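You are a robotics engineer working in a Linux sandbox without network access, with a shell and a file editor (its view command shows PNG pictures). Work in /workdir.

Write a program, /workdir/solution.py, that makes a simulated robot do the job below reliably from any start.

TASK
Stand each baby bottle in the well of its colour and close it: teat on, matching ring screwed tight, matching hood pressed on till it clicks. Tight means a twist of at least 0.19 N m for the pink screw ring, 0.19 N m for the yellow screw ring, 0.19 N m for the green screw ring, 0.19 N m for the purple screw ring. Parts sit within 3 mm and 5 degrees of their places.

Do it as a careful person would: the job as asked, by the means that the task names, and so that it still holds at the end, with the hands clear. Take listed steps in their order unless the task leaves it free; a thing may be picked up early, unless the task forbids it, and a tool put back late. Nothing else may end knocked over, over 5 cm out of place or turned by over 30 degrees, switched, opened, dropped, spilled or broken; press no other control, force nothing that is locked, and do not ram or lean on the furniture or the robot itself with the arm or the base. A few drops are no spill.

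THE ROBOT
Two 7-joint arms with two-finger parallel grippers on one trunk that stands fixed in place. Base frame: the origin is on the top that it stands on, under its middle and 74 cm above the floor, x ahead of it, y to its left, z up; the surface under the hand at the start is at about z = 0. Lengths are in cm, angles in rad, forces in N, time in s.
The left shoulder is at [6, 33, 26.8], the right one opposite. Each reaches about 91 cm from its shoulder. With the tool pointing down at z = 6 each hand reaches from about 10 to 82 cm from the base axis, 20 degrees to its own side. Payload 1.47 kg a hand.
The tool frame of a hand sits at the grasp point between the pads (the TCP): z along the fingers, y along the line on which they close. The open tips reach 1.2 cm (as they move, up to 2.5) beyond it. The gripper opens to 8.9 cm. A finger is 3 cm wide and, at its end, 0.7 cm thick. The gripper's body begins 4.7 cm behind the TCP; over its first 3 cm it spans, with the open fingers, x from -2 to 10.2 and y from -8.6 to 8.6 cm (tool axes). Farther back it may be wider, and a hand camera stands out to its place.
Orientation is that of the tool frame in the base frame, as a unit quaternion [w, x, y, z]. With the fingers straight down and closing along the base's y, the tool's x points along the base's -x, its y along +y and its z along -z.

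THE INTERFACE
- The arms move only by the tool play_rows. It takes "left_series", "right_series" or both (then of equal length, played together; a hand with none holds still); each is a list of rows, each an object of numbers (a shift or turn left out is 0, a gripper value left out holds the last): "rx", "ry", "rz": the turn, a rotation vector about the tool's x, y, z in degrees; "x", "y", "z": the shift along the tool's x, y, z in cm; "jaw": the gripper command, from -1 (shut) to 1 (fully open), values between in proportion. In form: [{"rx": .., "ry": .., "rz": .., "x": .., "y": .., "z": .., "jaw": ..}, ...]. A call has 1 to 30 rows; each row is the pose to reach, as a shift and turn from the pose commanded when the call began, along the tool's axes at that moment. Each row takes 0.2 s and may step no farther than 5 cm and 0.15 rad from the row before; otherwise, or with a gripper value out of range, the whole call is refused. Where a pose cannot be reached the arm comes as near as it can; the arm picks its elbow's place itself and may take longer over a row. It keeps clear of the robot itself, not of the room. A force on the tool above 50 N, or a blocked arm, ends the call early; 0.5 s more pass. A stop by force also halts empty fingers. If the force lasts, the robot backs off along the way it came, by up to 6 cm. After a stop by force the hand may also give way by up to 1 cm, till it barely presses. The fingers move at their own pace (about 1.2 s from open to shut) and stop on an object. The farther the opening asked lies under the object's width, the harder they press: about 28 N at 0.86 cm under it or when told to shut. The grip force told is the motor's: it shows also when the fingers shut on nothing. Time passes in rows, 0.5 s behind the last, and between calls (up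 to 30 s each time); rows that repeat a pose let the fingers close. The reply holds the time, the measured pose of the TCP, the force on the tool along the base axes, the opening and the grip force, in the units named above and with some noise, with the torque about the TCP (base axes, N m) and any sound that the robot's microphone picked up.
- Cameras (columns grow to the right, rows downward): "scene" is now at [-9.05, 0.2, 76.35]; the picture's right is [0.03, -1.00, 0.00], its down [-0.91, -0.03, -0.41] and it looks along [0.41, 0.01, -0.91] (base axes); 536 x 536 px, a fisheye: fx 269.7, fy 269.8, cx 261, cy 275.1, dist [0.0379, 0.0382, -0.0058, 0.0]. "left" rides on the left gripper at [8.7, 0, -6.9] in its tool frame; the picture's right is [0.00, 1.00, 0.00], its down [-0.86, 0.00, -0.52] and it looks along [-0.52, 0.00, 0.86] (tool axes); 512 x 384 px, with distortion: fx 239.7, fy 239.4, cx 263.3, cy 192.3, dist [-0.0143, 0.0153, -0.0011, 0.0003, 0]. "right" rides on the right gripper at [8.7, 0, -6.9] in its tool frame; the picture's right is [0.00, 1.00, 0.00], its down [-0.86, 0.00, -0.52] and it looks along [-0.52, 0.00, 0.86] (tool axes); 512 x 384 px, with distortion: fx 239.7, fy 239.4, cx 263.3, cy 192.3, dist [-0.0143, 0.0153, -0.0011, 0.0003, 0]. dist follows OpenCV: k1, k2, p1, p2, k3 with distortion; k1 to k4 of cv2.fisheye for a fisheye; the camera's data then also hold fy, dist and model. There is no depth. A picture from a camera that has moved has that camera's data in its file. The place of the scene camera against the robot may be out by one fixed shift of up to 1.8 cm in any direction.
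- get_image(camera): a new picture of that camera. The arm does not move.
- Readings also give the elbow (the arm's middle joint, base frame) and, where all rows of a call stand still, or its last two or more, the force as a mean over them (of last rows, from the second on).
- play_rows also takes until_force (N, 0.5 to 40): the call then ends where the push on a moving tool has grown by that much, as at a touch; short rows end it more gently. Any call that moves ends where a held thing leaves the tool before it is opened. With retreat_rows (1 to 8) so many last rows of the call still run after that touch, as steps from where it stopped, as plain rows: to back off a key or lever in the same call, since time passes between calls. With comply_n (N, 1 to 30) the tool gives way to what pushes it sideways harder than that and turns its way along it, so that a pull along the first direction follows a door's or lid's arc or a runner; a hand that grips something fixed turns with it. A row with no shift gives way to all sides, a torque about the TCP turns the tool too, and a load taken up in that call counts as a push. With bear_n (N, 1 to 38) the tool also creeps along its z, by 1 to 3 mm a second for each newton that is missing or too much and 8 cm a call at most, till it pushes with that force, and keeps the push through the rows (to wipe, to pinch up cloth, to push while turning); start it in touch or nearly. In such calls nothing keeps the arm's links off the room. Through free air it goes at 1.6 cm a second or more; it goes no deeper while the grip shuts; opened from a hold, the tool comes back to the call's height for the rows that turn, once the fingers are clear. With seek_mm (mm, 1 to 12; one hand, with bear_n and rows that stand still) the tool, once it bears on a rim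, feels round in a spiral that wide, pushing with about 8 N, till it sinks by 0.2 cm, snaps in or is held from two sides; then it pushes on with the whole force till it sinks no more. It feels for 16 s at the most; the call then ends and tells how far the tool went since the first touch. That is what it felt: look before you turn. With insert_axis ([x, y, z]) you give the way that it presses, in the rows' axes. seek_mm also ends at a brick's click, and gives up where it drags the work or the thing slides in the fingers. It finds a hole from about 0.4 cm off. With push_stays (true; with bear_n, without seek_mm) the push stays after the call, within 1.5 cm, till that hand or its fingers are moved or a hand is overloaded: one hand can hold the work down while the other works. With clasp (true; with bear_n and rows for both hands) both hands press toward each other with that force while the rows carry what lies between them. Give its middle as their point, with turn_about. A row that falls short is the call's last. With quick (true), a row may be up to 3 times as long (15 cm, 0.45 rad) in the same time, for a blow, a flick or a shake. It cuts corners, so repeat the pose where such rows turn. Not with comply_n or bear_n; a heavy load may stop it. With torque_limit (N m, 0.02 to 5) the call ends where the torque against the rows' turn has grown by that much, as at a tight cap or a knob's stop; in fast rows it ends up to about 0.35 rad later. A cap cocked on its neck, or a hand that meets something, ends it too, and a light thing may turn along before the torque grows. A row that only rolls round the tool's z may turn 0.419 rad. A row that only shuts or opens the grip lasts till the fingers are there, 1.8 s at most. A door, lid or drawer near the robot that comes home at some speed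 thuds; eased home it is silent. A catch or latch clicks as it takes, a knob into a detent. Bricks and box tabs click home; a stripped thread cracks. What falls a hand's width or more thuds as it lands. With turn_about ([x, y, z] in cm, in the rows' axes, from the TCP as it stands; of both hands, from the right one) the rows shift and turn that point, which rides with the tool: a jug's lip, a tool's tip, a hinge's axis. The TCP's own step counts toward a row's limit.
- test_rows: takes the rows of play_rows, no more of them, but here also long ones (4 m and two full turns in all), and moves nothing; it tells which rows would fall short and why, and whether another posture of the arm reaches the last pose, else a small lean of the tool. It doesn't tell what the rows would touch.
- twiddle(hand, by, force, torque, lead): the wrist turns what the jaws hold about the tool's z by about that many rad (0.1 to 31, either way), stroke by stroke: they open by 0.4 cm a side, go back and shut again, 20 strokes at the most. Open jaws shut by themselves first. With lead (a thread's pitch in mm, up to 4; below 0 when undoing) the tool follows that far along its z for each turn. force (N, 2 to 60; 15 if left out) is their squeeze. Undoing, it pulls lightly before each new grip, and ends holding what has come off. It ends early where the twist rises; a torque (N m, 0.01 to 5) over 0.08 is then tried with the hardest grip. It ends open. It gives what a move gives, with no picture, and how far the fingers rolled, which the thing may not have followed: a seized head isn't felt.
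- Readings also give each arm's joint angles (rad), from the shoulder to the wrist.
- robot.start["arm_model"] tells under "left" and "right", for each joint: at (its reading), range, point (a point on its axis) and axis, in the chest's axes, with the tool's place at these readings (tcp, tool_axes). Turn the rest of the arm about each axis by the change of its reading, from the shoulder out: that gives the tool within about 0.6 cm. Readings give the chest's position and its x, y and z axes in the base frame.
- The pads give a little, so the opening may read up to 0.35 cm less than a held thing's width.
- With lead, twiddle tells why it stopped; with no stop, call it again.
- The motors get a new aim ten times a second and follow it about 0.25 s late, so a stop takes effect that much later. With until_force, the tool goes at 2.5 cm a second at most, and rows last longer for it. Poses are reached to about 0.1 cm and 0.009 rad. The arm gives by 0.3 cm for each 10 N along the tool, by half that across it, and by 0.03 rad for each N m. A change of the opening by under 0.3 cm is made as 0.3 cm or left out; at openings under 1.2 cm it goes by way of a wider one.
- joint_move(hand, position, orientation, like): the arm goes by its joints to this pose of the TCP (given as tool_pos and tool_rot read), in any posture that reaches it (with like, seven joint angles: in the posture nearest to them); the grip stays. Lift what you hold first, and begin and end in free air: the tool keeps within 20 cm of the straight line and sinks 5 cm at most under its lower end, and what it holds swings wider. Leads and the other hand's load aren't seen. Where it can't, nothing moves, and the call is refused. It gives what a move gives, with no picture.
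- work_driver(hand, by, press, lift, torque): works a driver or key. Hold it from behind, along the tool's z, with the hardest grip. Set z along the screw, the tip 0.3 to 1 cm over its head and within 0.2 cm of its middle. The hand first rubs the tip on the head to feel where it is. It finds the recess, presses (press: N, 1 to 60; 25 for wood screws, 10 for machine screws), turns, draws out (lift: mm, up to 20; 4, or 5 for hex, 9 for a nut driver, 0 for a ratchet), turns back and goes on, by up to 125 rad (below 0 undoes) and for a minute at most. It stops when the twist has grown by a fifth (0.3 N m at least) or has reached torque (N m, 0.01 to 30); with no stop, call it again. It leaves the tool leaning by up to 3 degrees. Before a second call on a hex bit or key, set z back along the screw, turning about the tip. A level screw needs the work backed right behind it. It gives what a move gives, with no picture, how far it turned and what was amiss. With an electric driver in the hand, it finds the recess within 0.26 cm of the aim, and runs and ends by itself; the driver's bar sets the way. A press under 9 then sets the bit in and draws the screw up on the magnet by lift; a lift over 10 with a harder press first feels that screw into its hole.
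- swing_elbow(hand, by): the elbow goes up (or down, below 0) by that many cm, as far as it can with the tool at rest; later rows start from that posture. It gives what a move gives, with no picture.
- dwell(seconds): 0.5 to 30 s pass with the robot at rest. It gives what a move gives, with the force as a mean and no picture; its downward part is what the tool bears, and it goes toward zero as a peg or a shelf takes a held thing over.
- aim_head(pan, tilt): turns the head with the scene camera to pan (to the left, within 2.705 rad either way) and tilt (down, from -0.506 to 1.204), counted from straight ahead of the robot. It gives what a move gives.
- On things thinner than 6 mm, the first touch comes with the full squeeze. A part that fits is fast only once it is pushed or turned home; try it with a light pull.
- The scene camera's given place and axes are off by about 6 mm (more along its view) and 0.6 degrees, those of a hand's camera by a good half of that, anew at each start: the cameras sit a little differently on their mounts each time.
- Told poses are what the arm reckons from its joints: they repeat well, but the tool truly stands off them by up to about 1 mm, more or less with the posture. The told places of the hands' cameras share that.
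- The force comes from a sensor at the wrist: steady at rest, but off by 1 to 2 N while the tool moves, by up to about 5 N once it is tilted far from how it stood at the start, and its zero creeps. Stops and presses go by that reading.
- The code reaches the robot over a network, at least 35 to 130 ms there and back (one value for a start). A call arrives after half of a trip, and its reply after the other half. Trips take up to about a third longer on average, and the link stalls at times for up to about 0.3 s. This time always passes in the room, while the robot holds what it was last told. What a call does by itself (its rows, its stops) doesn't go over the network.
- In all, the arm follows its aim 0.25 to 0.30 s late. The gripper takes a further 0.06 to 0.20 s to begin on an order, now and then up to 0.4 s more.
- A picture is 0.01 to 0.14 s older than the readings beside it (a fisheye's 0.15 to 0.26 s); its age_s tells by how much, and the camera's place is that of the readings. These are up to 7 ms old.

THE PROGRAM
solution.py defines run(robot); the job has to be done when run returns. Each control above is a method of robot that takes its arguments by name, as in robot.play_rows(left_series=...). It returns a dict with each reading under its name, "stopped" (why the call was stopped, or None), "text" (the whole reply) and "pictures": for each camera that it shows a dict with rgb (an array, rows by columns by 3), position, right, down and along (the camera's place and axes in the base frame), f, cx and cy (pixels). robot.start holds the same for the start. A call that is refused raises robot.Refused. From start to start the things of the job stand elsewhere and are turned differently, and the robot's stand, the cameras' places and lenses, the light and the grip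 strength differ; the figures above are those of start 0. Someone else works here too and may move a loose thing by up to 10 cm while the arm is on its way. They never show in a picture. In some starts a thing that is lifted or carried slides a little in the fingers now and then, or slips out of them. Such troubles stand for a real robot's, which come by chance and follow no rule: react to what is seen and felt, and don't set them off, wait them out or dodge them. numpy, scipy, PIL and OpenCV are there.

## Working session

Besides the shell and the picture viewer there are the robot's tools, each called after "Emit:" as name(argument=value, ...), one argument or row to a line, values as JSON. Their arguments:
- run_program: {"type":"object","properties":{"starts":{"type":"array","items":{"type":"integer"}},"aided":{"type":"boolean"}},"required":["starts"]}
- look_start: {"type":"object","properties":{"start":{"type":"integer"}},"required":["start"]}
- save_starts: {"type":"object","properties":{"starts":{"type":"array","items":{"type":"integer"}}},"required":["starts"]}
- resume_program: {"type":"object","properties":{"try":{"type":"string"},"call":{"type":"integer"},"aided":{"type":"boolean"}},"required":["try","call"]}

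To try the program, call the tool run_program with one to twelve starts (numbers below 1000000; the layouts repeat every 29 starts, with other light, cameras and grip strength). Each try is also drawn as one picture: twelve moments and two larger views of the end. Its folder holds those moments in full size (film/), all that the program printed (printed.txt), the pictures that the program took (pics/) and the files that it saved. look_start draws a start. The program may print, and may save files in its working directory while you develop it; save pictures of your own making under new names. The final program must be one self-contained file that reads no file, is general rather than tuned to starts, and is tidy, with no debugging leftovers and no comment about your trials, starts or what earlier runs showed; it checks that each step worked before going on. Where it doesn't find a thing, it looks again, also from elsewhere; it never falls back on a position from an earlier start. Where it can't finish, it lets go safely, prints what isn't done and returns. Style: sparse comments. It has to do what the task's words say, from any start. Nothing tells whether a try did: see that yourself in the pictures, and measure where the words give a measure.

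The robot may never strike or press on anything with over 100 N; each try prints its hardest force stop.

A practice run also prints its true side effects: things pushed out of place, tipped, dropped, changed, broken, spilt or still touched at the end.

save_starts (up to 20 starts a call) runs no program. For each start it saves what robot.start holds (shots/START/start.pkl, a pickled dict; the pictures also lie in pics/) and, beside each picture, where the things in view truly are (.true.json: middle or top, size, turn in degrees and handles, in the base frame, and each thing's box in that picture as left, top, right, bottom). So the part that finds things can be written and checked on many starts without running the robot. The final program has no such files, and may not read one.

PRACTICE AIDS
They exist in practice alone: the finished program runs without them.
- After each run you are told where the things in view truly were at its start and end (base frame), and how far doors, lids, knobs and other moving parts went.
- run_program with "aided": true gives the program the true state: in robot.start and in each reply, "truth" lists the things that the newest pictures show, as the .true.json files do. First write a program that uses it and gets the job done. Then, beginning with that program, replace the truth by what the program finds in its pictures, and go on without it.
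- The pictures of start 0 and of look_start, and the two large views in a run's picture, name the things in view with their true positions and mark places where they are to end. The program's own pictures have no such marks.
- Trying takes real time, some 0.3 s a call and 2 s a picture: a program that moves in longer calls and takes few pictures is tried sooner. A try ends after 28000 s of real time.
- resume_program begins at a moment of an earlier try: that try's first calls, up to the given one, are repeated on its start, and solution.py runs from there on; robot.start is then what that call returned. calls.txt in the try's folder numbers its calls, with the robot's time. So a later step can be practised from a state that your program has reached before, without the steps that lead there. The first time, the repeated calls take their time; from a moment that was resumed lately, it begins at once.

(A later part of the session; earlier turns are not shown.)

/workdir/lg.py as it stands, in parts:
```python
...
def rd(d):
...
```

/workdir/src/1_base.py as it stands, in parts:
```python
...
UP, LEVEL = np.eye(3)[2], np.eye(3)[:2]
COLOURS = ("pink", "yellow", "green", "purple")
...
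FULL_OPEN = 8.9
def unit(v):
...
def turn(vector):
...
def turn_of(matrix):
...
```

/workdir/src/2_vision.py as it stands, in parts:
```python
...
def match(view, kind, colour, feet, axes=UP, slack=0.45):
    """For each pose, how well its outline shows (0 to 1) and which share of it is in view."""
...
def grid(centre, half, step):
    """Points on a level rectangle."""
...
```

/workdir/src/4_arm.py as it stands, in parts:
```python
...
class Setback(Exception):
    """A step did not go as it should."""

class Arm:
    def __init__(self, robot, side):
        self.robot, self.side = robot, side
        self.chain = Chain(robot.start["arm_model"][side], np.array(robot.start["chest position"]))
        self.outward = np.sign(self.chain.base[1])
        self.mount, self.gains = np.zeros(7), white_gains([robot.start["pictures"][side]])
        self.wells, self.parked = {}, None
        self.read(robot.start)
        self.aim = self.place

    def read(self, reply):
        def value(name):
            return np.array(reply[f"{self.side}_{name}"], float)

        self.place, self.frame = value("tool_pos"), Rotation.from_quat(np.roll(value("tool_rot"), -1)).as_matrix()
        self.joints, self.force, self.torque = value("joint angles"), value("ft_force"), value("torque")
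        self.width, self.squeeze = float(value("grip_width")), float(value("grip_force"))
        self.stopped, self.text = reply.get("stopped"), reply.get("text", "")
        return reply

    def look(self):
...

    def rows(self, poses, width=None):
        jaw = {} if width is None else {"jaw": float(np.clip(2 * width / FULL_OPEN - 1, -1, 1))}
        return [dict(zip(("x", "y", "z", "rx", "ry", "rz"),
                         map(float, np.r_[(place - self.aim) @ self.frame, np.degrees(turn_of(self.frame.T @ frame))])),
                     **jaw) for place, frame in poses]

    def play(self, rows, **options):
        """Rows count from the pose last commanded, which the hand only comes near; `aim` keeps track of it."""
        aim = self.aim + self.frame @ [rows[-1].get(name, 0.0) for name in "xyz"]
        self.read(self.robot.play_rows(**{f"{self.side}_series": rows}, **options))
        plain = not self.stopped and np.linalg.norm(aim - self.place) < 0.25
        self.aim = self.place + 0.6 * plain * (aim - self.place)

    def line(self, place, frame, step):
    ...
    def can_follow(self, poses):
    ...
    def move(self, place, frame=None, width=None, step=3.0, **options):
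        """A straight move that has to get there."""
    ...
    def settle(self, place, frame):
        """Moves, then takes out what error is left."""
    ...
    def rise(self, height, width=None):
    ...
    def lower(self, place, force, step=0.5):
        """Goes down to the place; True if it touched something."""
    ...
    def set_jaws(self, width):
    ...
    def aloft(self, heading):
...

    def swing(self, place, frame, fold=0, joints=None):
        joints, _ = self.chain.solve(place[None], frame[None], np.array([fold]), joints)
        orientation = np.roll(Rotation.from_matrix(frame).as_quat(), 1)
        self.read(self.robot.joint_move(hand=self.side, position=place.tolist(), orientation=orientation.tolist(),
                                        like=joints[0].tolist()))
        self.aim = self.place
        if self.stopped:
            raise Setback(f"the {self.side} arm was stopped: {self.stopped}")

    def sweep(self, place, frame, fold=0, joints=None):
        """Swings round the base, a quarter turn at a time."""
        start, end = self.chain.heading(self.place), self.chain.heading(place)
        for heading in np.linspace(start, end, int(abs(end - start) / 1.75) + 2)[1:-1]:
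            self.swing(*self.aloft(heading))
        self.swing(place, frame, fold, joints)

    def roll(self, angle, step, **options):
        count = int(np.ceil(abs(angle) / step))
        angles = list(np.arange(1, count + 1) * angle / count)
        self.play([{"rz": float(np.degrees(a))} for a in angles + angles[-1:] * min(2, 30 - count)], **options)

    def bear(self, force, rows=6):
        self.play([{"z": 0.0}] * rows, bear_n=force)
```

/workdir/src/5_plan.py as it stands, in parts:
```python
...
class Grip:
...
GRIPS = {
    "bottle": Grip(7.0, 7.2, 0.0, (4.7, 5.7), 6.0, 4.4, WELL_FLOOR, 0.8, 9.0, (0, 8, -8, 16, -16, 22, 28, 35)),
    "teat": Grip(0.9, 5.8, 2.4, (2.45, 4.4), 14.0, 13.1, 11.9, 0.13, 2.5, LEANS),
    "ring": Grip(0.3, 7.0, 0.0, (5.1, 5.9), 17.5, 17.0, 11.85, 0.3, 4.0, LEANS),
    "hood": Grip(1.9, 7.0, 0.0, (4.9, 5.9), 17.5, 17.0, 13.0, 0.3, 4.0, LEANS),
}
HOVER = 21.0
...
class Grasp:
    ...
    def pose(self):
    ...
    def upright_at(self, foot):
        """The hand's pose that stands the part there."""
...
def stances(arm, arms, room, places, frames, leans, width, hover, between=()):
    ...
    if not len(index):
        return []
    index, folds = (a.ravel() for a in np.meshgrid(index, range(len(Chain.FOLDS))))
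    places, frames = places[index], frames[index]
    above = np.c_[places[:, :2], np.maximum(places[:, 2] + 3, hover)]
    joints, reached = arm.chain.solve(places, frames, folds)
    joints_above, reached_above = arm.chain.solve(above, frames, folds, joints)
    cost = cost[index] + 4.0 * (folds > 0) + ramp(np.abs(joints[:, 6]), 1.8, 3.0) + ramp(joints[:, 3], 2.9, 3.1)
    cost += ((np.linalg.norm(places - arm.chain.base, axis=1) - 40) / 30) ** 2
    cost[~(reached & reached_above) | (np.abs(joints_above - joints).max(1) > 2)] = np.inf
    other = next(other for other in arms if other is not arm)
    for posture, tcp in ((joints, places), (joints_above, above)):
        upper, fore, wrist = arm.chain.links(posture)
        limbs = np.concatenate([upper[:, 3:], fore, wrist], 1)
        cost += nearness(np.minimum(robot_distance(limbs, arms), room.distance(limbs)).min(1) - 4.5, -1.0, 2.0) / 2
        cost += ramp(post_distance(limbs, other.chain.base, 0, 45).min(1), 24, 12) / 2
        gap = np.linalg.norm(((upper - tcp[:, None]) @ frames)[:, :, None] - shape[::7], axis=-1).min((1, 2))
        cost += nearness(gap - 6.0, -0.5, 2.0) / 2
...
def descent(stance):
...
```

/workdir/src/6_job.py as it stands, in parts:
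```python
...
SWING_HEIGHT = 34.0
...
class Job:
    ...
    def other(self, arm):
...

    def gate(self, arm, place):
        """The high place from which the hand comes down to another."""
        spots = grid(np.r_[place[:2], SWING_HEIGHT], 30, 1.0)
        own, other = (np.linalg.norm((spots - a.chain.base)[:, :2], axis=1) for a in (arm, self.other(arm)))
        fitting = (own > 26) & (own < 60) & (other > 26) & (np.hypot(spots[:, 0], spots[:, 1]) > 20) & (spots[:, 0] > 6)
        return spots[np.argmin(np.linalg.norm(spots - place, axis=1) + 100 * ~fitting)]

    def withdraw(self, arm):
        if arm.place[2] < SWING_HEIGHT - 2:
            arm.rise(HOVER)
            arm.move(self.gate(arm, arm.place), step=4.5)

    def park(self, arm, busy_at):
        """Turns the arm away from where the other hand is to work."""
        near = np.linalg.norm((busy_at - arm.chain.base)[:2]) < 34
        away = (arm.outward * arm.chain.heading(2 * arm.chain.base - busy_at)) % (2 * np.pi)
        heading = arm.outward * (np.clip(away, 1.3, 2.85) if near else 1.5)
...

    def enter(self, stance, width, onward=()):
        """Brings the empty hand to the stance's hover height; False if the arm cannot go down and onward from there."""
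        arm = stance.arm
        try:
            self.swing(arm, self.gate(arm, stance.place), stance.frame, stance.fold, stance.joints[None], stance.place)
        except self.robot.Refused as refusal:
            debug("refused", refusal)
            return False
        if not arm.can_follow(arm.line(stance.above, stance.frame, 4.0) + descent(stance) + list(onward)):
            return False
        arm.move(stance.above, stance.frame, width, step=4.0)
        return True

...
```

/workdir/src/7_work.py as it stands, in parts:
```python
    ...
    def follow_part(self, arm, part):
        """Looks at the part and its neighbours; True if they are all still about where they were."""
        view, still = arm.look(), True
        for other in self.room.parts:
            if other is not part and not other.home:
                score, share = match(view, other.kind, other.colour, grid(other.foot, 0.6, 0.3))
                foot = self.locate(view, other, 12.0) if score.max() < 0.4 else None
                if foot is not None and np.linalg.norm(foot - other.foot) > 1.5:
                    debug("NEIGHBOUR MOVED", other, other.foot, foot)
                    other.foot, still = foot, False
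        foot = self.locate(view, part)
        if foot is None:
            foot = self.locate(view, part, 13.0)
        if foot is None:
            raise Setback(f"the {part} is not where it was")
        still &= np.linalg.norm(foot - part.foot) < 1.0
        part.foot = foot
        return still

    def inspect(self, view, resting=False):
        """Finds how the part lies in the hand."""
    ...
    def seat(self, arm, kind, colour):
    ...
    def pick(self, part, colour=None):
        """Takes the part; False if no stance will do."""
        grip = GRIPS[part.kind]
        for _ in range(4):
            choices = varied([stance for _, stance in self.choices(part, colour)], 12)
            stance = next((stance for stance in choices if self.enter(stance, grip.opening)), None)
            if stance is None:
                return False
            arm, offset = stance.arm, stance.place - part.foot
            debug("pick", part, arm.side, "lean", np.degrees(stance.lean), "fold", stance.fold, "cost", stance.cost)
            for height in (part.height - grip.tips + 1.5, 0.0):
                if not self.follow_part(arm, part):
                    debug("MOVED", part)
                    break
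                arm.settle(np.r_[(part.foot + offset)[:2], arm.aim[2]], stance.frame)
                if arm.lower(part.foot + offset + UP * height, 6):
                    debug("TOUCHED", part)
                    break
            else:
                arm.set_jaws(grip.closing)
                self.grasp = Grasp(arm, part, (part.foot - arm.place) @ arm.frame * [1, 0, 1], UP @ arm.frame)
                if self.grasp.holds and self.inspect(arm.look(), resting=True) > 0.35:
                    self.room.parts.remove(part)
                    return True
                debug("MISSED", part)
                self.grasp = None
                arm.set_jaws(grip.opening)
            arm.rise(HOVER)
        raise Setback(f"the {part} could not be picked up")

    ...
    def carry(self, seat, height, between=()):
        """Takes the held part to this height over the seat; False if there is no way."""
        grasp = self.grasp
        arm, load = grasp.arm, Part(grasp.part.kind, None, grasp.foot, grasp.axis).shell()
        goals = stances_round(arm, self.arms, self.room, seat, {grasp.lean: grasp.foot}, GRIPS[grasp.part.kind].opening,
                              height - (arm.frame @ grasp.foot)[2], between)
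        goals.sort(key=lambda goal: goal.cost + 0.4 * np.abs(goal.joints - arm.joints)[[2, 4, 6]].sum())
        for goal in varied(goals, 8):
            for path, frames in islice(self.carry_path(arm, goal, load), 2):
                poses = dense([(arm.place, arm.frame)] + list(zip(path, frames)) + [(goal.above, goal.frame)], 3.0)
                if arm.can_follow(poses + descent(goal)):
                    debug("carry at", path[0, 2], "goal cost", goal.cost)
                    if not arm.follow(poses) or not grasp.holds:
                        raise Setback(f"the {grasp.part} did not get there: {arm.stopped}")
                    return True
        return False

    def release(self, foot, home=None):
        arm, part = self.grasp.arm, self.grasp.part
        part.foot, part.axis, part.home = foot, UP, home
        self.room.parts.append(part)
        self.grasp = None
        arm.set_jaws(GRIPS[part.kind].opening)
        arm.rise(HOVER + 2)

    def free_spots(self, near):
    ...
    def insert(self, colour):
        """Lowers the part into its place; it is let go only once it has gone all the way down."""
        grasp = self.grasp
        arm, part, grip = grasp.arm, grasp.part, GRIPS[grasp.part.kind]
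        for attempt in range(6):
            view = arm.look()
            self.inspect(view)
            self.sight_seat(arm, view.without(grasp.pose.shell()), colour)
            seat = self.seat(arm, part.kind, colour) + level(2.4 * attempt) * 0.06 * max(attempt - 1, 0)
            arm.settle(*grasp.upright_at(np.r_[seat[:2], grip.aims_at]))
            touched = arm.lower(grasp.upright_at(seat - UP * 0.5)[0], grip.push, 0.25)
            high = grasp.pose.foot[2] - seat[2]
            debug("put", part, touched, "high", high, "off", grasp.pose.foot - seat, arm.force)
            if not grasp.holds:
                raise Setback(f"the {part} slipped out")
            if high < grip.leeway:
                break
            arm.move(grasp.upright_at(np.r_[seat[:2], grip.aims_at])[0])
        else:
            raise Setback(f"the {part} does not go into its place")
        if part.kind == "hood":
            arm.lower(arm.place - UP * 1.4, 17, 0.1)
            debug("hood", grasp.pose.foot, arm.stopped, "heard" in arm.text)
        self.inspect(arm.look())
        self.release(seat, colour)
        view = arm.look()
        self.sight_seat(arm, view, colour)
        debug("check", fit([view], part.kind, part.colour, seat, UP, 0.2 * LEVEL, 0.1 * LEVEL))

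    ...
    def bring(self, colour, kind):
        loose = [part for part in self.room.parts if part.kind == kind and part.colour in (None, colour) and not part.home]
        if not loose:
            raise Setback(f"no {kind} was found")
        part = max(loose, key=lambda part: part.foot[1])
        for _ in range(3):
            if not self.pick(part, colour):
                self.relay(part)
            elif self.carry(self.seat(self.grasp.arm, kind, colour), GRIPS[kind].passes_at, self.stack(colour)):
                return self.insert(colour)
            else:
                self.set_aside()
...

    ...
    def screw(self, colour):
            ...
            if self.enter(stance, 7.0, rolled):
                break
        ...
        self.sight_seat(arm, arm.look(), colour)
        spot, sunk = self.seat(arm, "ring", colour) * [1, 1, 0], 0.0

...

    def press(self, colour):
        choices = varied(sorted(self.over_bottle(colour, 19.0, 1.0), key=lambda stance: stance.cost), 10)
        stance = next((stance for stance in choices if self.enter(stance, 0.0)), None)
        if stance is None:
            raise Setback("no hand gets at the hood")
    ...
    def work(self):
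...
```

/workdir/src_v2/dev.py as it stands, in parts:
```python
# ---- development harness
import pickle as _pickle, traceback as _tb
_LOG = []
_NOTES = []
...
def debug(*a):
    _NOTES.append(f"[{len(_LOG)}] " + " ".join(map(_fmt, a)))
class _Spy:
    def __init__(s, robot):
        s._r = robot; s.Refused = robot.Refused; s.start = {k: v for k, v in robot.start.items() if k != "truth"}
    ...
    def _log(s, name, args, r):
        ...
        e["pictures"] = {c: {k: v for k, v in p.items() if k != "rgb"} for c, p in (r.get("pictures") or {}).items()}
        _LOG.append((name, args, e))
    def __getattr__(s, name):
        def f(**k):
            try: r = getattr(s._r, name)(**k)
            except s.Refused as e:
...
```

```bash
cd /workdir; python3 - <<'EOF'
def sub(p,*pairs):
    s=open(p).read()
    for a,b in pairs:
        assert s.count(a)==1,(p,a,s.count(a))
        s=s.replace(a,b)
    open(p,'w').write(s)
def between(p,a,b,new):
    s=open(p).read(); i=s.index(a); j=s.index(b,i) if b else len(s); open(p,'w').write(s[:i]+new+s[j:])
open('ed.py','w').write('''def sub(p,*pairs):
    p='/workdir/src/'+p; s=open(p).read()
    for a,b in pairs:
        assert s.count(a)==1,(p,a,s.count(a))
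        s=s.replace(a,b)
    open(p,'w').write(s)
def between(p,a,b,new):
    p='/workdir/src/'+p; s=open(p).read(); i=s.index(a); j=s.index(b,i) if b else len(s); open(p,'w').write(s[:i]+new+s[j:])
''')
from ed import *
between('4_arm.py','    def rows(self','    def play(self','''    def rows(self, poses, width=None):
        rows, last = [], np.zeros(3)
        for place, frame in poses:
            spin = turn_of(self.frame.T @ frame)
            last = min(spin, spin - 2 * np.pi * unit(spin), key=lambda option: np.linalg.norm(option - last))
            values = np.r_[(place - self.aim) @ self.frame, np.degrees(last)]
            rows.append(dict(zip(("x", "y", "z", "rx", "ry", "rz"), values.tolist()), **jaw(width)))
        return rows

''')
sub('4_arm.py',('class Arm:','''def jaw(width):
    return {} if width is None else {"jaw": float(np.clip(2 * width / FULL_OPEN - 1, -1, 1))}


class Arm:'''),
('self.wells, self.parked = {}, None','self.wells, self.parked, self.clicked = {}, None, False'),
('''reply.get("text", "")
''','''reply.get("text", "")
        self.clicked |= any(line.startswith("heard") and ("snap" in line or "click" in line) for line in self.text.splitlines())
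'''))
between('4_arm.py','    def sweep(self',None,'''    def sweep(self, place, frame, fold=0, joints=None):
        """Swings round the base; in quarter turns if it can't be done at once."""
        start, end = self.chain.heading(self.place), self.chain.heading(place)
        try:
            self.swing(place, frame, fold, joints)
        except self.robot.Refused as refusal:
            debug("refused", refusal)
            for heading in np.linspace(start, end, max(int(abs(end - start) / 1.5), 1) + 2)[1:-1]:
                self.swing(*self.aloft(heading))
            self.swing(place, frame, fold, joints)

    def roll(self, angle, step, then=None, **options):
        """Rolls about the tool's z and then, if asked, shuts the jaws to a width."""
        count = max(int(np.ceil(abs(angle) / step)), 1)
        rows = [{"rz": float(np.degrees(angle) * (i + 1) / count)} for i in range(count)]
        self.play((rows + rows[-1:] + [dict(rows[-1], **jaw(then))] * (1 + (then is not None)))[:30], **options)

    def bear(self, force):
        self.play([{"z": 0.0}] * 6, bear_n=force)
''')
sub('5_plan.py',('"hood": Grip(1.9, 7.0, 0.0, (4.9, 5.9)','"hood": Grip(1.9, 7.0, 0.0, (4.4, 5.9)'),
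("    cost += ((np.linalg.norm(places - arm.chain.base, axis=1) - 40) / 30) ** 2\n","    cost += ((np.linalg.norm(places - arm.chain.base, axis=1) - 40) / 30) ** 2 + 0.3 * (arm.parked is not None)\n"))
between('6_job.py','    def swing(self','    def gate(','''    def swing(self, arm, place, frame, fold=0, joints=None, busy_at=()):
        """Takes the hand, high above everything, to a pose at least as high."""
        self.withdraw(arm)
        self.park(self.other(arm), place, *busy_at)
        arm.parked = None
        arm.sweep(place, frame, fold, joints)

''')
between('6_job.py','    def withdraw(self','        near = ','''    def withdraw(self, arm):
        if arm.place[2] < SWING_HEIGHT - 2:
            arm.rise(HOVER)
            arm.move(self.gate(arm, arm.place), step=4.5)

    def park(self, arm, *places):
        """Turns the arm away from where the other hand is to work."""
        busy_at = min(places, key=lambda place: np.linalg.norm((place - arm.chain.base)[:2]))
''')
sub('6_job.py',("def enter(self, stance, width, onward=()):","def enter(self, stance, width, onward=(), bound_for=()):"),
("stance.joints[None], stance.place)","stance.joints[None],\n                       (stance.place, *bound_for))"))
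sub('7_work.py',
("if self.enter(stance, grip.opening)), None)","if self.enter(stance, grip.opening, (), bound_for)), None)"),
("""        grip = GRIPS[part.kind]
        for _ in range(4):""","""        grip, bound_for = GRIPS[part.kind], [self.room.wells[colour]] if colour else []
        for _ in range(3):"""),
("if arm.can_follow(poses + descent(goal)):","if arm.can_follow(poses + descent(goal) + [(np.r_[goal.place[:2], HOVER + 2], goal.frame)]):"),
("""            if other is not part and not other.home:
                score, share = match(view, other.kind, other.colour, grid(other.foot, 0.6, 0.3))""",
"""            if other is not part and not other.home and np.linalg.norm(other.foot - part.foot) < 24:
                score, _ = match(view, other.kind, other.colour, grid(other.foot, 0.6, 0.3))"""),
("""        if part.kind == "hood":
            arm.lower(arm.place - UP * 1.4, 17, 0.1)
            debug("hood", grasp.pose.foot, arm.stopped, "heard" in arm.text)
        self.inspect(arm.look())
""","""        if part.kind == "hood":
            if not arm.clicked:
                arm.lower(arm.place - UP * 1.4, 19, 0.1)
            debug("hood", grasp.pose.foot, bool(arm.stopped), arm.clicked)
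            if arm.clicked and grasp.pose.foot[2] < 12.8:
                self.snapped.add(colour)
"""),
("""            touched = arm.lower(grasp.upright_at(seat - UP * 0.5)[0], grip.push, 0.25)
""","""            arm.clicked = False
            touched = arm.lower(grasp.upright_at(seat - UP * 0.5)[0], grip.push, 0.25)
"""),
("part = max(loose, key=lambda part: part.foot[1])","part = max(loose, key=lambda part: part.foot @ (self.room.wells[colour] - self.room.wells[COLOURS[-1]]))"),
("""    def press(self, colour):
""","""    def press(self, colour):
        if colour in self.snapped:
            return
"""),
("for _ in range(3):\n            try:","for _ in range(2):\n            try:"))
sub('6_job.py',("        self.grasp = None\n","        self.grasp, self.snapped = None, set()\n"))
between('7_work.py','        spot, sunk = self.seat(arm','        arm.rise(HOVER + 2)\n        view = arm.look()','''        spot, turned = self.seat(arm, "ring", colour) * [1, 1, 0], 0.0

        def take(height, closing):
            """Rolls back to the start of a stroke and grips the ring; gives the opening."""
            rolled = (turn_of(stance.frame.T @ arm.frame)[2] + 0.3) % (2 * np.pi) - 0.3
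            arm.settle(spot + UP * height, stance.frame @ turn(UP * rolled))
            arm.roll(-rolled, 0.4, then=closing)
            return arm.width

        def twist(angle, step, press, limit):
            """Turns the ring under a push, lets go and gives how far it went."""
            before, top = arm.frame, arm.place[2]
            arm.roll(angle, step, bear_n=press, torque_limit=float(np.clip(limit - arm.torque[2], 0.2, 0.6)))
            stopped, went = "torque" in (arm.stopped or ""), (turn_of(before.T @ arm.frame)[2] + 0.3) % (2 * np.pi) - 0.3
            debug("  turned", went, stopped, "sank", top - arm.place[2], arm.place - spot, arm.force, arm.torque, arm.width)
            if press > 20 and not arm.stopped:
                arm.bear(2.0)
            arm.set_jaws(7.0)
            return stopped, went

        stops, needed = 0, 11.3
        for _ in range(16):
            if turned < needed - 0.1:
                if not 5.1 < take(14.3 - min(0.05 * turned, 0.5), 4.0) < 5.9:
                    raise Setback("the ring is not on the bottle")
                strokes = np.ceil((needed - turned) / span)
                stopped, went = twist((needed - turned) / strokes, 0.3, 11, 0.3)
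                turned = needed if stopped else turned + went
            elif take(15.0, 3.6) > 5.1:
                debug("WIDTH", arm.width)
                arm.set_jaws(7.0)
                needed += 3.5
            else:
                arm.bear(37)
                debug("  pressed", arm.width, arm.place - spot, arm.force, arm.torque)
                stopped, went = twist(min(span, 1.6), 0.06, 37, 0.36)
                stops += stopped
                if stops >= 2 and stopped and went < 0.4:
                    break
        else:
            raise Setback("the ring does not get tight")
''')
sub('dev.py',("import pickle as _pickle, traceback as _tb","import pickle as _pickle, traceback as _tb, time as _time\n_T=[_time.time(), _time.process_time()]"),
("        _LOG.append((name, args, e))","        e['wall'] = (_T[2] - _T[0], _time.time() - _T[2], _T[3] - _T[1]) if len(_T) > 2 else (0, 0, 0)\n        _T[:] = [_time.time(), _time.process_time()]\n        _LOG.append((name, args, e))"),
("            try: r = getattr(s._r, name)(**k)","            _T[2:] = [_time.time(), _time.process_time()]\n            try: r = getattr(s._r, name)(**k)"),
('_NOTES.append(f"[{len(_LOG)}] " + " ".join(map(_fmt, a)))','_NOTES.append(f"[{len(_LOG)}] " + " ".join(map(_fmt, a)))\n    open("live.txt", "a").write(_NOTES[-1] + "\\n")'))
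EOF
./mk.sh
```

```text
(no output)
```

Emit:
run_program(
  starts=[2,3,4,5,6,7,8,15],
  aided=true,
)

```text
start 2: the program ran to its end; ended at 906 s after 536 calls; force stops 0; side effects: none; picture: runs/029_start2/film.png
truly, at the start (base frame, cm): pink baby bottle middle [36.4, -1.8, 5.8], turned 78.0 degrees; bottle teat middle [40.4, 33.5, 2.2], turned 78.0 degrees; yellow baby bottle middle [50.0, 41.3, 5.8], turned -80.0 degrees; bottle teat middle [47.2, -31.1, 2.2], turned 9.0 degrees; green baby bottle middle [41.6, -18.7, 5.8], turned -105.0 degrees; bottle teat middle [17.7, -0.2, 2.2], turned -152.0 degrees; purple baby bottle middle [38.8, 7.3, 5.8], turned -126.0 degrees; bottle teat middle [39.9, 16.8, 2.2], turned 14.0 degrees; pink screw ring middle [38.4, -51.5, 0.9], turned 161.0 degrees; pink bottle hood middle [17.9, 8.5, 2.3], turned 41.0 degrees; yellow screw ring middle [16.0, -23.4, 0.9], turned 48.0 degrees; yellow bottle hood middle [32.3, 38.7, 2.3], turned -65.0 degrees; green screw ring middle [4.5, 20.2, 0.9], turned 120.0 degrees; green bottle hood middle [20.3, -45.1, 2.3], turned 161.0 degrees; purple screw ring middle [18.2, 28.8, 0.9], turned -62.0 degrees; purple bottle hood middle [40.5, -10.7, 2.3], turned -93.0 degrees
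truly, at the end (base frame, cm): pink baby bottle middle [25.1, 13.3, 6.6], turned -57.0 degrees; yellow baby bottle middle [24.9, 4.2, 6.6], turned 75.0 degrees; bottle teat middle [25.1, -13.0, 14.1], turned -82.0 degrees; green baby bottle middle [25.1, -4.4, 6.6], turned 118.0 degrees; bottle teat middle [25.1, -4.4, 14.1], turned 101.0 degrees; purple baby bottle middle [25.1, -13.1, 6.6], turned 73.0 degrees; pink screw ring middle [25.1, 13.3, 12.1], turned -50.0 degrees; pink bottle hood middle [25.1, 13.3, 14.8], turned 25.0 degrees; yellow screw ring middle [24.9, 4.2, 12.1], turned 131.0 degrees; yellow bottle hood middle [24.9, 4.2, 14.8], turned -135.0 degrees; green screw ring middle [25.1, -4.4, 12.1], turned 141.0 degrees; green bottle hood middle [25.1, -4.4, 14.8], turned -99.0 degrees; purple screw ring middle [25.1, -13.1, 12.1], turned -55.0 degrees; purple bottle hood middle [25.1, -13.1, 14.8], turned -93.0 degrees
{'pink': 4, 'yellow': 4, 'green': 4, 'purple': 4}

start 3: the program ran to its end; ended at 748 s after 439 calls; force stops 0; side effects: none; picture: runs/029_start3/film.png
truly, at the start (base frame, cm): pink baby bottle middle [33.8, -26.0, 5.8], turned -39.0 degrees; bottle teat middle [29.8, 28.8, 2.2], turned -146.0 degrees; yellow baby bottle middle [32.2, 16.5, 5.8], turned -81.0 degrees; bottle teat middle [8.5, -22.8, 2.2], turned 177.0 degrees; green baby bottle middle [35.9, -48.3, 5.8], turned -153.0 degrees; bottle teat middle [36.4, -36.8, 2.2], turned -138.0 degrees; purple baby bottle middle [45.9, -5.4, 5.8], turned -97.0 degrees; bottle teat middle [37.0, 8.1, 2.2], turned 4.0 degrees; pink screw ring middle [54.8, -27.5, 0.9], turned 114.0 degrees; pink bottle hood middle [6.9, 20.5, 2.3], turned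 26.0 degrees; yellow screw ring middle [10.2, -14.5, 0.9], turned -32.0 degrees; yellow bottle hood middle [45.6, 31.9, 2.3], turned 34.0 degrees; green screw ring middle [37.5, 0.4, 0.9], turned -25.0 degrees; green bottle hood middle [27.7, -36.2, 2.3], turned 24.0 degrees; purple screw ring middle [22.1, 32.2, 0.9], turned -81.0 degrees; purple bottle hood middle [39.0, -14.0, 2.3], turned -72.0 degrees
truly, at the end (base frame, cm): pink baby bottle middle [24.9, 13.3, 6.6], turned -126.0 degrees; yellow baby bottle middle [32.2, 16.5, 5.8], turned -81.0 degrees; bottle teat middle [25.0, -13.1, 14.1], turned 52.0 degrees; green baby bottle middle [25.1, -4.3, 6.6], turned 148.0 degrees; bottle teat middle [36.4, -36.8, 2.2], turned -138.0 degrees; purple baby bottle middle [25.0, -13.2, 6.6], turned 149.0 degrees; bottle teat middle [25.0, -4.3, 14.1], turned -135.0 degrees; pink screw ring middle [24.9, 13.3, 12.2], turned -159.0 degrees; pink bottle hood middle [24.9, 13.3, 14.8], turned 15.0 degrees; yellow screw ring middle [10.2, -14.5, 0.9], turned -32.0 degrees; yellow bottle hood middle [45.6, 31.9, 2.3], turned 34.0 degrees; green screw ring middle [25.1, -4.3, 12.1], turned 25.0 degrees; green bottle hood middle [25.1, -4.3, 14.8], turned 84.0 degrees; purple screw ring middle [25.0, -13.2, 12.1], turned -50.0 degrees; purple bottle hood middle [25.0, -13.2, 14.8], turned -34.0 degrees
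yellow bottle the yellow bottle is not where it was
yellow bottle the yellow bottle is not where it was
{'pink': 4, 'yellow': 0, 'green': 4, 'purple': 4}

start 4: the program ran to its end; ended at 854 s after 515 calls; force stops 0; side effects: none; picture: runs/029_start4/film.png
truly, at the start (base frame, cm): pink baby bottle middle [42.9, 5.1, 5.8], turned -95.0 degrees; bottle teat middle [42.8, 60.2, 2.2], turned -124.0 degrees; yellow baby bottle middle [17.8, 19.7, 5.8], turned 134.0 degrees; bottle teat middle [45.6, 24.1, 2.2], turned -173.0 degrees; green baby bottle middle [35.3, -16.0, 5.8], turned -113.0 degrees; bottle teat middle [18.2, -2.6, 2.2], turned 132.0 degrees; purple baby bottle middle [36.7, 41.4, 5.8], turned -57.0 degrees; bottle teat middle [37.3, 19.6, 2.2], turned 177.0 degrees; pink screw ring middle [44.8, -12.9, 0.9], turned 113.0 degrees; pink bottle hood middle [19.0, 44.5, 2.3], turned 139.0 degrees; yellow screw ring middle [12.4, -13.4, 0.9], turned -151.0 degrees; yellow bottle hood middle [44.7, 51.4, 2.3], turned 26.0 degrees; green screw ring middle [33.4, 55.3, 0.9], turned 7.0 degrees; green bottle hood middle [36.8, -30.5, 2.3], turned 21.0 degrees; purple bottle hood middle [34.8, 1.2, 2.3], turned 177.0 degrees; leaflet middle [61.8, 23.9, 13.3], turned -84.0 degrees
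truly, at the end (base frame, cm): pink baby bottle middle [25.0, 33.3, 6.6], turned 166.0 degrees; yellow baby bottle middle [25.1, 24.3, 6.6], turned 6.0 degrees; green baby bottle middle [25.1, 15.6, 6.6], turned 167.0 degrees; purple baby bottle middle [25.1, 6.7, 6.6], turned 103.0 degrees; bottle teat middle [25.1, 15.6, 14.1], turned 45.0 degrees; pink screw ring middle [25.0, 33.3, 12.1], turned -147.0 degrees; pink bottle hood middle [25.0, 33.3, 14.8], turned 103.0 degrees; yellow screw ring middle [25.1, 24.3, 12.2], turned -18.0 degrees; yellow bottle hood middle [25.1, 24.3, 14.8], turned -25.0 degrees; green screw ring middle [25.1, 15.6, 12.2], turned -10.0 degrees; green bottle hood middle [25.1, 15.6, 14.8], turned 79.0 degrees; purple screw ring middle [25.1, 6.7, 12.1], turned 71.0 degrees; purple bottle hood middle [25.1, 6.7, 14.8], turned -174.0 degrees
{'pink': 4, 'yellow': 4, 'green': 4, 'purple': 4}

start 5: the program ran to its end; ended at 474 s after 299 calls; force stops 0; side effects: none; picture: runs/029_start5/film.png
truly, at the start (base frame, cm): pink baby bottle middle [42.5, -11.0, 5.8], turned 154.0 degrees; bottle teat middle [35.5, 0.7, 2.2], turned -25.0 degrees; yellow baby bottle middle [16.0, 26.0, 5.8], turned 92.0 degrees; bottle teat middle [24.9, -21.9, 2.2], turned 179.0 degrees; green baby bottle middle [55.6, -28.6, 5.8], turned 91.0 degrees; bottle teat middle [28.7, -47.2, 2.2], turned 21.0 degrees; purple baby bottle middle [40.1, 24.1, 5.8], turned 11.0 degrees; bottle teat middle [32.0, 20.1, 2.2], turned 169.0 degrees; pink screw ring middle [42.3, -33.4, 0.9], turned 126.0 degrees; pink bottle hood middle [43.8, 4.6, 2.3], turned 90.0 degrees; yellow screw ring middle [19.4, -34.7, 0.9], turned 8.0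 degrees; yellow bottle hood middle [34.6, 36.5, 2.3], turned 13.0 degrees; green screw ring middle [8.7, -13.1, 0.9], turned 127.0 degrees; green bottle hood middle [30.0, -35.6, 2.3], turned -104.0 degrees; purple screw ring middle [17.9, 36.0, 0.9], turned -112.0 degrees; purple bottle hood middle [33.9, -20.3, 2.3], turned -159.0 degrees
truly, at the end (base frame, cm): bottle teat middle [25.0, 4.3, 14.1], turned -34.0 degrees; yellow baby bottle middle [25.0, 4.4, 6.6], turned 72.0 degrees; bottle teat middle [25.1, -4.4, 14.1], turned -172.0 degrees; green baby bottle middle [25.1, -4.4, 6.6], turned 111.0 degrees; bottle teat middle [25.0, -13.3, 14.1], turned 105.0 degrees; purple baby bottle middle [25.0, -13.3, 6.6], turned -39.0 degrees; pink bottle hood middle [43.8, 4.6, 2.3], turned 90.0 degrees; yellow screw ring middle [19.4, -34.7, 0.9], turned 8.0 degrees; green screw ring middle [8.7, -13.1, 0.9], turned 127.0 degrees; green bottle hood middle [30.0, -35.6, 2.3], turned -104.0 degrees; purple screw ring middle [17.9, 36.0, 0.9], turned -112.0 degrees; purple bottle hood middle [33.9, -20.3, 2.3], turned -159.0 degrees
pink bottle the pink bottle did not get there: stopped in row 8 (left hand): the held thing left the tool; the commanded pose is now the measured one
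^^^^^^^^^^^^^^^^^^^^^^^^^^^^^^^^^
  File "solution.py", line 1397, in f
    try: r = getattr(s._r, name)(**k)
             ~~~~~~~~~~~~~~~~~~~^^^^^
    return self._answer()
           ~~~~~~~~~~~~^^
Refused: row 1 steps farther than a row can; nothing moved

start 6: the program ran to its end; ended at 806 s after 473 calls; force stops 0; side effects: none; picture: runs/029_start6/film.png
truly, at the start (base frame, cm): pink baby bottle middle [39.3, -26.0, 5.8], turned 8.0 degrees; bottle teat middle [8.4, 22.3, 2.2], turned 48.0 degrees; yellow baby bottle middle [42.4, 48.4, 5.8], turned -27.0 degrees; bottle teat middle [19.9, -15.7, 2.2], turned -174.0 degrees; green baby bottle middle [31.3, -9.6, 5.8], turned 178.0 degrees; bottle teat middle [10.5, 0.6, 2.2], turned 49.0 degrees; purple baby bottle middle [42.4, -3.8, 5.8], turned 63.0 degrees; bottle teat middle [40.4, 14.9, 2.2], turned 59.0 degrees; pink screw ring middle [27.6, -29.3, 0.9], turned 112.0 degrees; pink bottle hood middle [43.2, 32.4, 2.3], turned 177.0 degrees; yellow screw ring middle [44.1, -39.8, 0.9], turned -65.0 degrees; yellow bottle hood middle [28.9, 51.6, 2.3], turned 22.0 degrees; green screw ring middle [34.6, 24.4, 0.9], turned 135.0 degrees; green bottle hood middle [12.1, -10.5, 2.3], turned 70.0 degrees; purple screw ring middle [25.8, 37.3, 0.9], turned 64.0 degrees; purple bottle hood middle [32.7, -2.2, 2.3], turned -176.0 degrees
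truly, at the end (base frame, cm): pink baby bottle middle [25.0, 23.1, 6.6], turned -65.0 degrees; yellow baby bottle middle [42.4, 48.4, 5.8], turned -27.0 degrees; green baby bottle middle [24.9, 5.5, 6.6], turned 70.0 degrees; bottle teat middle [10.5, 0.6, 2.2], turned 49.0 degrees; purple baby bottle middle [25.0, -3.3, 6.6], turned -63.0 degrees; pink screw ring middle [25.0, 23.1, 12.2], turned -149.0 degrees; pink bottle hood middle [25.0, 23.1, 14.8], turned 146.0 degrees; yellow screw ring middle [44.1, -39.8, 0.9], turned -65.0 degrees; yellow bottle hood middle [28.9, 51.6, 2.3], turned 22.0 degrees; green screw ring middle [24.9, 5.5, 12.1], turned 147.0 degrees; green bottle hood middle [24.9, 5.5, 14.8], turned 104.0 degrees; purple screw ring middle [25.0, -3.3, 12.1], turned 47.0 degrees; purple bottle hood middle [25.0, -3.3, 14.8], turned -176.0 degrees
yellow bottle the yellow bottle is not where it was
yellow bottle the yellow bottle is not where it was
{'pink': 4, 'yellow': 0, 'green': 4, 'purple': 4}

start 7: the program ran to its end; ended at 851 s after 510 calls; force stops 0; side effects: none; picture: runs/029_start7/film.png
truly, at the start (base frame, cm): pink baby bottle middle [36.9, 26.0, 5.8], turned -99.0 degrees; bottle teat middle [47.7, 61.5, 2.2], turned -114.0 degrees; yellow baby bottle middle [11.9, 55.5, 5.8], turned -83.0 degrees; bottle teat middle [34.7, -18.9, 2.2], turned 70.0 degrees; green baby bottle middle [23.6, -16.8, 5.8], turned 109.0 degrees; bottle teat middle [37.1, -9.3, 2.2], turned 137.0 degrees; purple baby bottle middle [33.0, 6.4, 5.8], turned -148.0 degrees; bottle teat middle [11.3, 22.9, 2.2], turned 116.0 degrees; pink screw ring middle [44.2, -22.2, 0.9], turned 169.0 degrees; pink bottle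 hood middle [31.8, 47.0, 2.3], turned 64.0 degrees; yellow screw ring middle [21.3, -6.7, 0.9], turned 142.0 degrees; yellow bottle hood middle [46.0, 50.1, 2.3], turned 150.0 degrees; green screw ring middle [38.0, 34.0, 0.9], turned 102.0 degrees; green bottle hood middle [11.7, -23.3, 2.3], turned -128.0 degrees; purple bottle hood middle [43.6, 4.3, 2.3], turned -107.0 degrees; leaflet middle [61.0, 20.5, 13.3], turned -92.0 degrees
truly, at the end (base frame, cm): pink baby bottle middle [25.1, 33.3, 6.6], turned 131.0 degrees; bottle teat middle [25.1, 33.3, 14.1], turned 74.0 degrees; yellow baby bottle middle [24.9, 24.5, 6.6], turned 23.0 degrees; bottle teat middle [25.1, 6.8, 14.1], turned 111.0 degrees; green baby bottle middle [25.0, 15.6, 6.6], turned -27.0 degrees; bottle teat middle [25.0, 15.6, 14.1], turned 29.0 degrees; purple baby bottle middle [25.1, 6.7, 6.6], turned -157.0 degrees; bottle teat middle [24.9, 24.5, 14.1], turned -7.0 degrees; pink screw ring middle [25.1, 33.3, 12.1], turned -92.0 degrees; pink bottle hood middle [31.8, 47.0, 2.3], turned 64.0 degrees; yellow screw ring middle [24.9, 24.5, 12.2], turned -103.0 degrees; yellow bottle hood middle [46.0, 50.1, 2.3], turned 150.0 degrees; green screw ring middle [25.0, 15.6, 12.1], turned 106.0 degrees; green bottle hood middle [11.7, -23.3, 2.3], turned -128.0 degrees; purple screw ring middle [25.1, 6.7, 12.7], turned -25.0 degrees; purple bottle hood middle [43.6, 4.3, 2.3], turned -107.0 degrees
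pink teat the teat did not get there: stopped in row 10 (left hand): the held thing left the tool; the commanded pose is now the measured one
yellow ring the yellow ring does not go into its place
purple the left hand fell short
cover()
    ~~~~~~~~~~~~^^
  File "solution.py", line 1335, in recover
    self.withdraw(arm)
    ~~~~~~~~~~~~~^^^^^
  File "solution.py", line 859, in withdraw
    arm.move(self.gate(arm, arm.place), step=4.5)
    ~~~~~~~~^^^^^^^^^^^^^^^^^^^^^^^^^^^^^^^^^^^^^
  File "solution.py", line 609, in move
    raise Setback(f"the {self.side} hand fell short")
<run_path>.Setback: the left hand fell short

start 8: the program ran to its end; ended at 975 s after 570 calls; force stops 0; side effects: none; picture: runs/029_start8/film.png
truly, at the start (base frame, cm): pink baby bottle middle [30.7, -45.5, 5.8], turned -94.0 degrees; bottle teat middle [32.0, 19.4, 2.2], turned -81.0 degrees; yellow baby bottle middle [29.5, 11.1, 5.8], turned 115.0 degrees; bottle teat middle [33.4, -6.8, 2.2], turned 59.0 degrees; green baby bottle middle [31.8, -30.9, 5.8], turned 53.0 degrees; bottle teat middle [22.1, -41.2, 2.2], turned -103.0 degrees; purple baby bottle middle [40.1, 13.5, 5.8], turned -90.0 degrees; bottle teat middle [38.3, 6.0, 2.2], turned -17.0 degrees; pink screw ring middle [40.0, -44.0, 0.9], turned -170.0 degrees; pink bottle hood middle [42.4, -12.4, 2.3], turned 179.0 degrees; yellow screw ring middle [49.3, -54.1, 0.9], turned 25.0 degrees; yellow bottle hood middle [35.7, 28.7, 2.3], turned -44.0 degrees; green screw ring middle [9.8, 8.1, 0.9], turned -16.0 degrees; green bottle hood middle [49.0, -35.6, 2.3], turned -133.0 degrees; purple screw ring middle [14.2, 25.2, 0.9], turned -176.0 degrees; purple bottle hood middle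 [42.6, -2.7, 2.3], turned -42.0 degrees
truly, at the end (base frame, cm): pink baby bottle middle [25.1, 3.3, 6.6], turned -137.0 degrees; yellow baby bottle middle [25.1, -5.7, 6.6], turned 8.0 degrees; bottle teat middle [24.8, -14.3, 14.1], turned -86.0 degrees; green baby bottle middle [24.9, -14.3, 6.6], turned -42.0 degrees; purple baby bottle middle [25.1, -23.2, 6.6], turned 102.0 degrees; pink screw ring middle [25.1, 3.3, 12.1], turned -39.0 degrees; pink bottle hood middle [25.1, 3.3, 14.8], turned -151.0 degrees; yellow screw ring middle [25.1, -5.7, 12.1], turned 169.0 degrees; yellow bottle hood middle [25.1, -5.7, 14.8], turned -104.0 degrees; green screw ring middle [24.9, -14.3, 12.1], turned -12.0 degrees; green bottle hood middle [55.5, -54.8, 2.7], turned -159.0 degrees; purple screw ring middle [25.1, -23.2, 12.1], turned -133.0 degrees; purple bottle hood middle [25.1, -23.2, 14.8], turned -87.0 degrees; leaflet middle [59.9, -7.9, 13.3], turned -93.0 degrees
green hood the green hood did not get there: stopped in row 7 (right hand): the held thing left the tool; the commanded pose is now the measured one
green hood the green hood is not where it was
{'pink': 4, 'yellow': 4, 'green': 3, 'purple': 4}

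start 15: the program ran to its end; ended at 1022 s after 637 calls; force stops 0; side effects: none; picture: runs/029_start15/film.png
truly, at the start (base frame, cm): pink baby bottle middle [28.9, -9.5, 5.8], turned -149.0 degrees; bottle teat middle [43.5, 52.8, 2.2], turned 63.0 degrees; yellow baby bottle middle [13.2, 65.5, 5.8], turned 105.0 degrees; bottle teat middle [15.6, 28.7, 2.2], turned -33.0 degrees; green baby bottle middle [10.4, 11.4, 5.8], turned 146.0 degrees; bottle teat middle [43.9, -10.2, 2.2], turned 123.0 degrees; purple baby bottle middle [29.4, 56.8, 5.8], turned -107.0 degrees; bottle teat middle [43.5, 36.0, 2.2], turned -2.0 degrees; pink screw ring middle [38.7, 27.8, 0.9], turned 124.0 degrees; yellow screw ring middle [17.3, 0.1, 0.9], turned -60.0 degrees; yellow bottle hood middle [46.2, 71.1, 2.3], turned -46.0 degrees; green screw ring middle [16.2, 20.3, 0.9], turned -85.0 degrees; green bottle hood middle [36.5, 17.5, 2.3], turned 42.0 degrees; purple screw ring middle [35.5, 46.2, 0.9], turned -20.0 degrees; purple bottle hood middle [42.0, 5.7, 2.3], turned 178.0 degrees; leaflet middle [61.8, 39.7, 13.3], turned -96.0 degrees
truly, at the end (base frame, cm): pink baby bottle middle [25.1, 43.3, 6.6], turned 170.0 degrees; yellow baby bottle middle [25.1, 34.5, 6.6], turned -139.0 degrees; green baby bottle middle [25.1, 25.6, 6.6], turned 17.0 degrees; purple baby bottle middle [25.0, 16.8, 6.6], turned 31.0 degrees; pink screw ring middle [25.1, 43.3, 12.1], turned -148.0 degrees; pink bottle hood middle [25.8, 43.5, 15.0], turned 105.0 degrees; yellow screw ring middle [25.1, 34.5, 12.1], turned 81.0 degrees; yellow bottle hood middle [25.1, 34.5, 14.8], turned -85.0 degrees; green screw ring middle [25.1, 25.6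, 12.1], turned -53.0 degrees; green bottle hood middle [25.1, 25.6, 14.9], turned 47.0 degrees; purple screw ring middle [25.0, 16.8, 12.1], turned -32.0 degrees; purple bottle hood middle [25.0, 16.8, 14.8], turned 178.0 degrees
green ring the green ring does not go into its place
{'pink': 4, 'yellow': 4, 'green': 4, 'purple': 4}
```

```bash
cd /workdir; python3 - <<'EOF'
import lg,numpy as np,collections
for r in('029_start2','029_start15'):
    d,f,L=lg.rd('runs/'+r); T=collections.defaultdict(list)
    for n,a,e in L:
        if 'wall' in e: T[n].append(e['wall'])
    print(r,{n:(len(v),np.round(np.sum(v,0)).tolist()) for n,v in T.items()})
EOF
for s in 5 7 8; do echo == $s; n=$(grep "SETBACK.*left the tool" runs/029_start$s/notes.txt | head -1 | sed 's/\[\([0-9]*\)\].*/\1/'); nm=$(echo "pink baby|teat|green bottle hood" | cut -d'|' -f$(( s==5?1:s==7?2:3 ))); python3 lg.py runs/029_start$s $((n-3)) $((n+4)) "$nm" | cut -c1-330; done
```

```text
029_start2 {'play_rows': (329, [148.0, 882.0, 52.0]), 'joint_move': (49, [2.0, 155.0, 2.0]), 'get_image': (106, [0.0, 126.0, 0.0]), 'test_rows': (52, [2.0, 21.0, 2.0])}
029_start15 {'play_rows': (388, [153.0, 1019.0, 61.0]), 'joint_move': (57, [10.0, 181.0, 10.0]), 'get_image': (136, [0.0, 161.0, 0.0]), 'test_rows': (56, [2.0, 27.0, 2.0])}
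== 5
54 play l n2 t104 [ 42.5  -11.02   9.29] yaw-40 ln0 F[-0.3, 0.3, 0.5] Tz0.0 w5.08/23.0   [42.5, -11.0, 5.8]/0/155
55 img left [42.5, -11.0, 5.8]/0/155
      [55] in hand pink bottle quality 0.95 shift [-0.09 -0.02  0.  ] pivot 0.00 foot [ 42.39 -10.91  -0.  ]
56 test every row is in reach [42.5, -11.0, 5.8]/0/155
      [56] carry at 15.29 goal cost 0.14
57 play l n12 t106 [33.29  1.61 15.25] yaw-35 ln0 F[0.2, 0.4, 0.2] Tz0.0 w0.97/1.3  ['stopped in row 8 (left hand): the held thing left the tool; the commanded pose is now the measured one'] [38.7, -5.8, 5.8]/0/157
      [57] SETBACK the pink bottle did not get there: stopped in row 8 (left hand): the held thing left the tool; the commanded pose is now the measured one
58 img left [38.7, -5.8, 5.8]/0/157
59 play l n2 t108 [33.28  1.63 15.25] yaw-35 ln0 F[0.0, 0.3, -0.2] Tz0.0 w7.05/0.1   [38.7, -5.8, 5.8]/0/157
60 play l n2 t109 [33.2   1.61 20.99] yaw-35 ln0 F[-0.3, -0.3, -0.2] Tz-0.01 w7.05/0.0   [38.7, -5.8, 5.8]/0/157
61 play l n3 t110 [33.18  1.61 33.93] yaw-35 ln0 F[-0.6, 0.0, -0.7] Tz0.0 w7.05/0.1   [38.7, -5.8, 5.8]/0/157
== 7
132 play l n2 t224 [47.65 61.58  3.36] yaw-0 ln0 F[-0.1, -0.4, 0.6] Tz0.01 w2.64/9.2   [47.7, 61.6, 2.2]/0/-113
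133 img left [47.7, 61.6, 2.2]/0/-113 [34.7, -18.9, 2.2]/0/70 [37.1, -9.3, 2.2]/0/137 [11.3, 22.9, 2.2]/0/116
      [133] in hand teat quality 0.95 shift [-0.02 -0.05 -0.  ] pivot 0.00 foot [47.65 61.63  0.  ]
134 test every row is in reach [47.7, 61.6, 2.2]/0/-113 [34.7, -18.9, 2.2]/0/70 [37.1, -9.3, 2.2]/0/137 [11.3, 22.9, 2.2]/0/116
      [134] carry at 18.26 goal cost 0.95
135 play l n18 t227 [41.08 53.11 18.23] yaw-11 ln0 F[-0.3, -0.7, 0.4] Tz0.01 w2.36/0.0  ['heard: thud', 'stopped in row 10 (left hand): the held thing left the tool; the commanded pose is now the measured one'] [46.7, 57.6, 2.6]/60/-99
      [135] SETBACK the teat did not get there: stopped in row 10 (left hand): the held thing left the tool; the commanded pose is now the measured one
136 img left [47.0, 57.6, 2.6]/65/-96 [34.7, -18.9, 2.2]/0/70 [37.1, -9.3, 2.2]/0/137 [11.3, 22.9, 2.2]/0/116
137 play l n2 t228 [41.05 53.1  18.22] yaw-11 ln0 F[0.0, -0.5, 0.6] Tz0.01 w7.0/0.0   [44.1, 57.2, 2.2]/0/-116
138 play l n1 t229 [41.1  53.14 21.03] yaw-12 ln0 F[0.0, -0.4, 0.9] Tz0.01 w7.0/0.0   [44.1, 57.2, 2.2]/0/-116
139 play l n3 t230 [41.09 53.12 33.93] yaw-11 ln0 F[-0.4, -0.9, 0.4] Tz0.01 w7.0/0.1   [44.1, 57.2, 2.2]/0/-116
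== 8
497 play r n2 t864 [ 48.96 -35.73   4.18] yaw100 ln0 F[-0.1, -0.1, 0.9] Tz-0.02 w4.97/22.8   [49.0, -35.6, 2.3]/0/-132
498 img right [49.0, -35.6, 2.3]/0/-132
      [498] in hand green hood quality 0.93 shift [-0.02  0.01  0.  ] pivot 0.00 foot [ 48.97 -35.72   0.  ]
499 test every row is in reach [49.0, -35.6, 2.3]/0/-132
      [499] carry at 21.68 goal cost 0.10
500 play r n17 t866 [ 47.26 -34.34  21.62] yaw103 ln0 F[0.0, -0.2, 0.0] Tz-0.02 w0.0/1.3  ['heard: thud', 'stopped in row 7 (right hand): the held thing left the tool; the commanded pose is now the measured one'] [55.5, -53.5, 3.1]/105/-146
      [500] SETBACK the green hood did not get there: stopped in row 7 (right hand): the held thing left the tool; the commanded pose is now the measured one
501 img right [55.2, -54.5, 2.7]/90/-159
502 play r n2 t868 [ 47.26 -34.33  21.62] yaw103 ln0 F[0.1, -0.3, 0.0] Tz-0.02 w6.99/0.1   [55.5, -54.8, 2.7]/90/-159
503 play r n3 t870 [ 47.31 -34.3   34.01] yaw103 ln0 F[-0.2, -0.3, 0.3] Tz-0.03 w6.99/0.0   [55.5, -54.8, 2.7]/90/-159
504 img right [55.5, -54.8, 2.7]/90/-159
```

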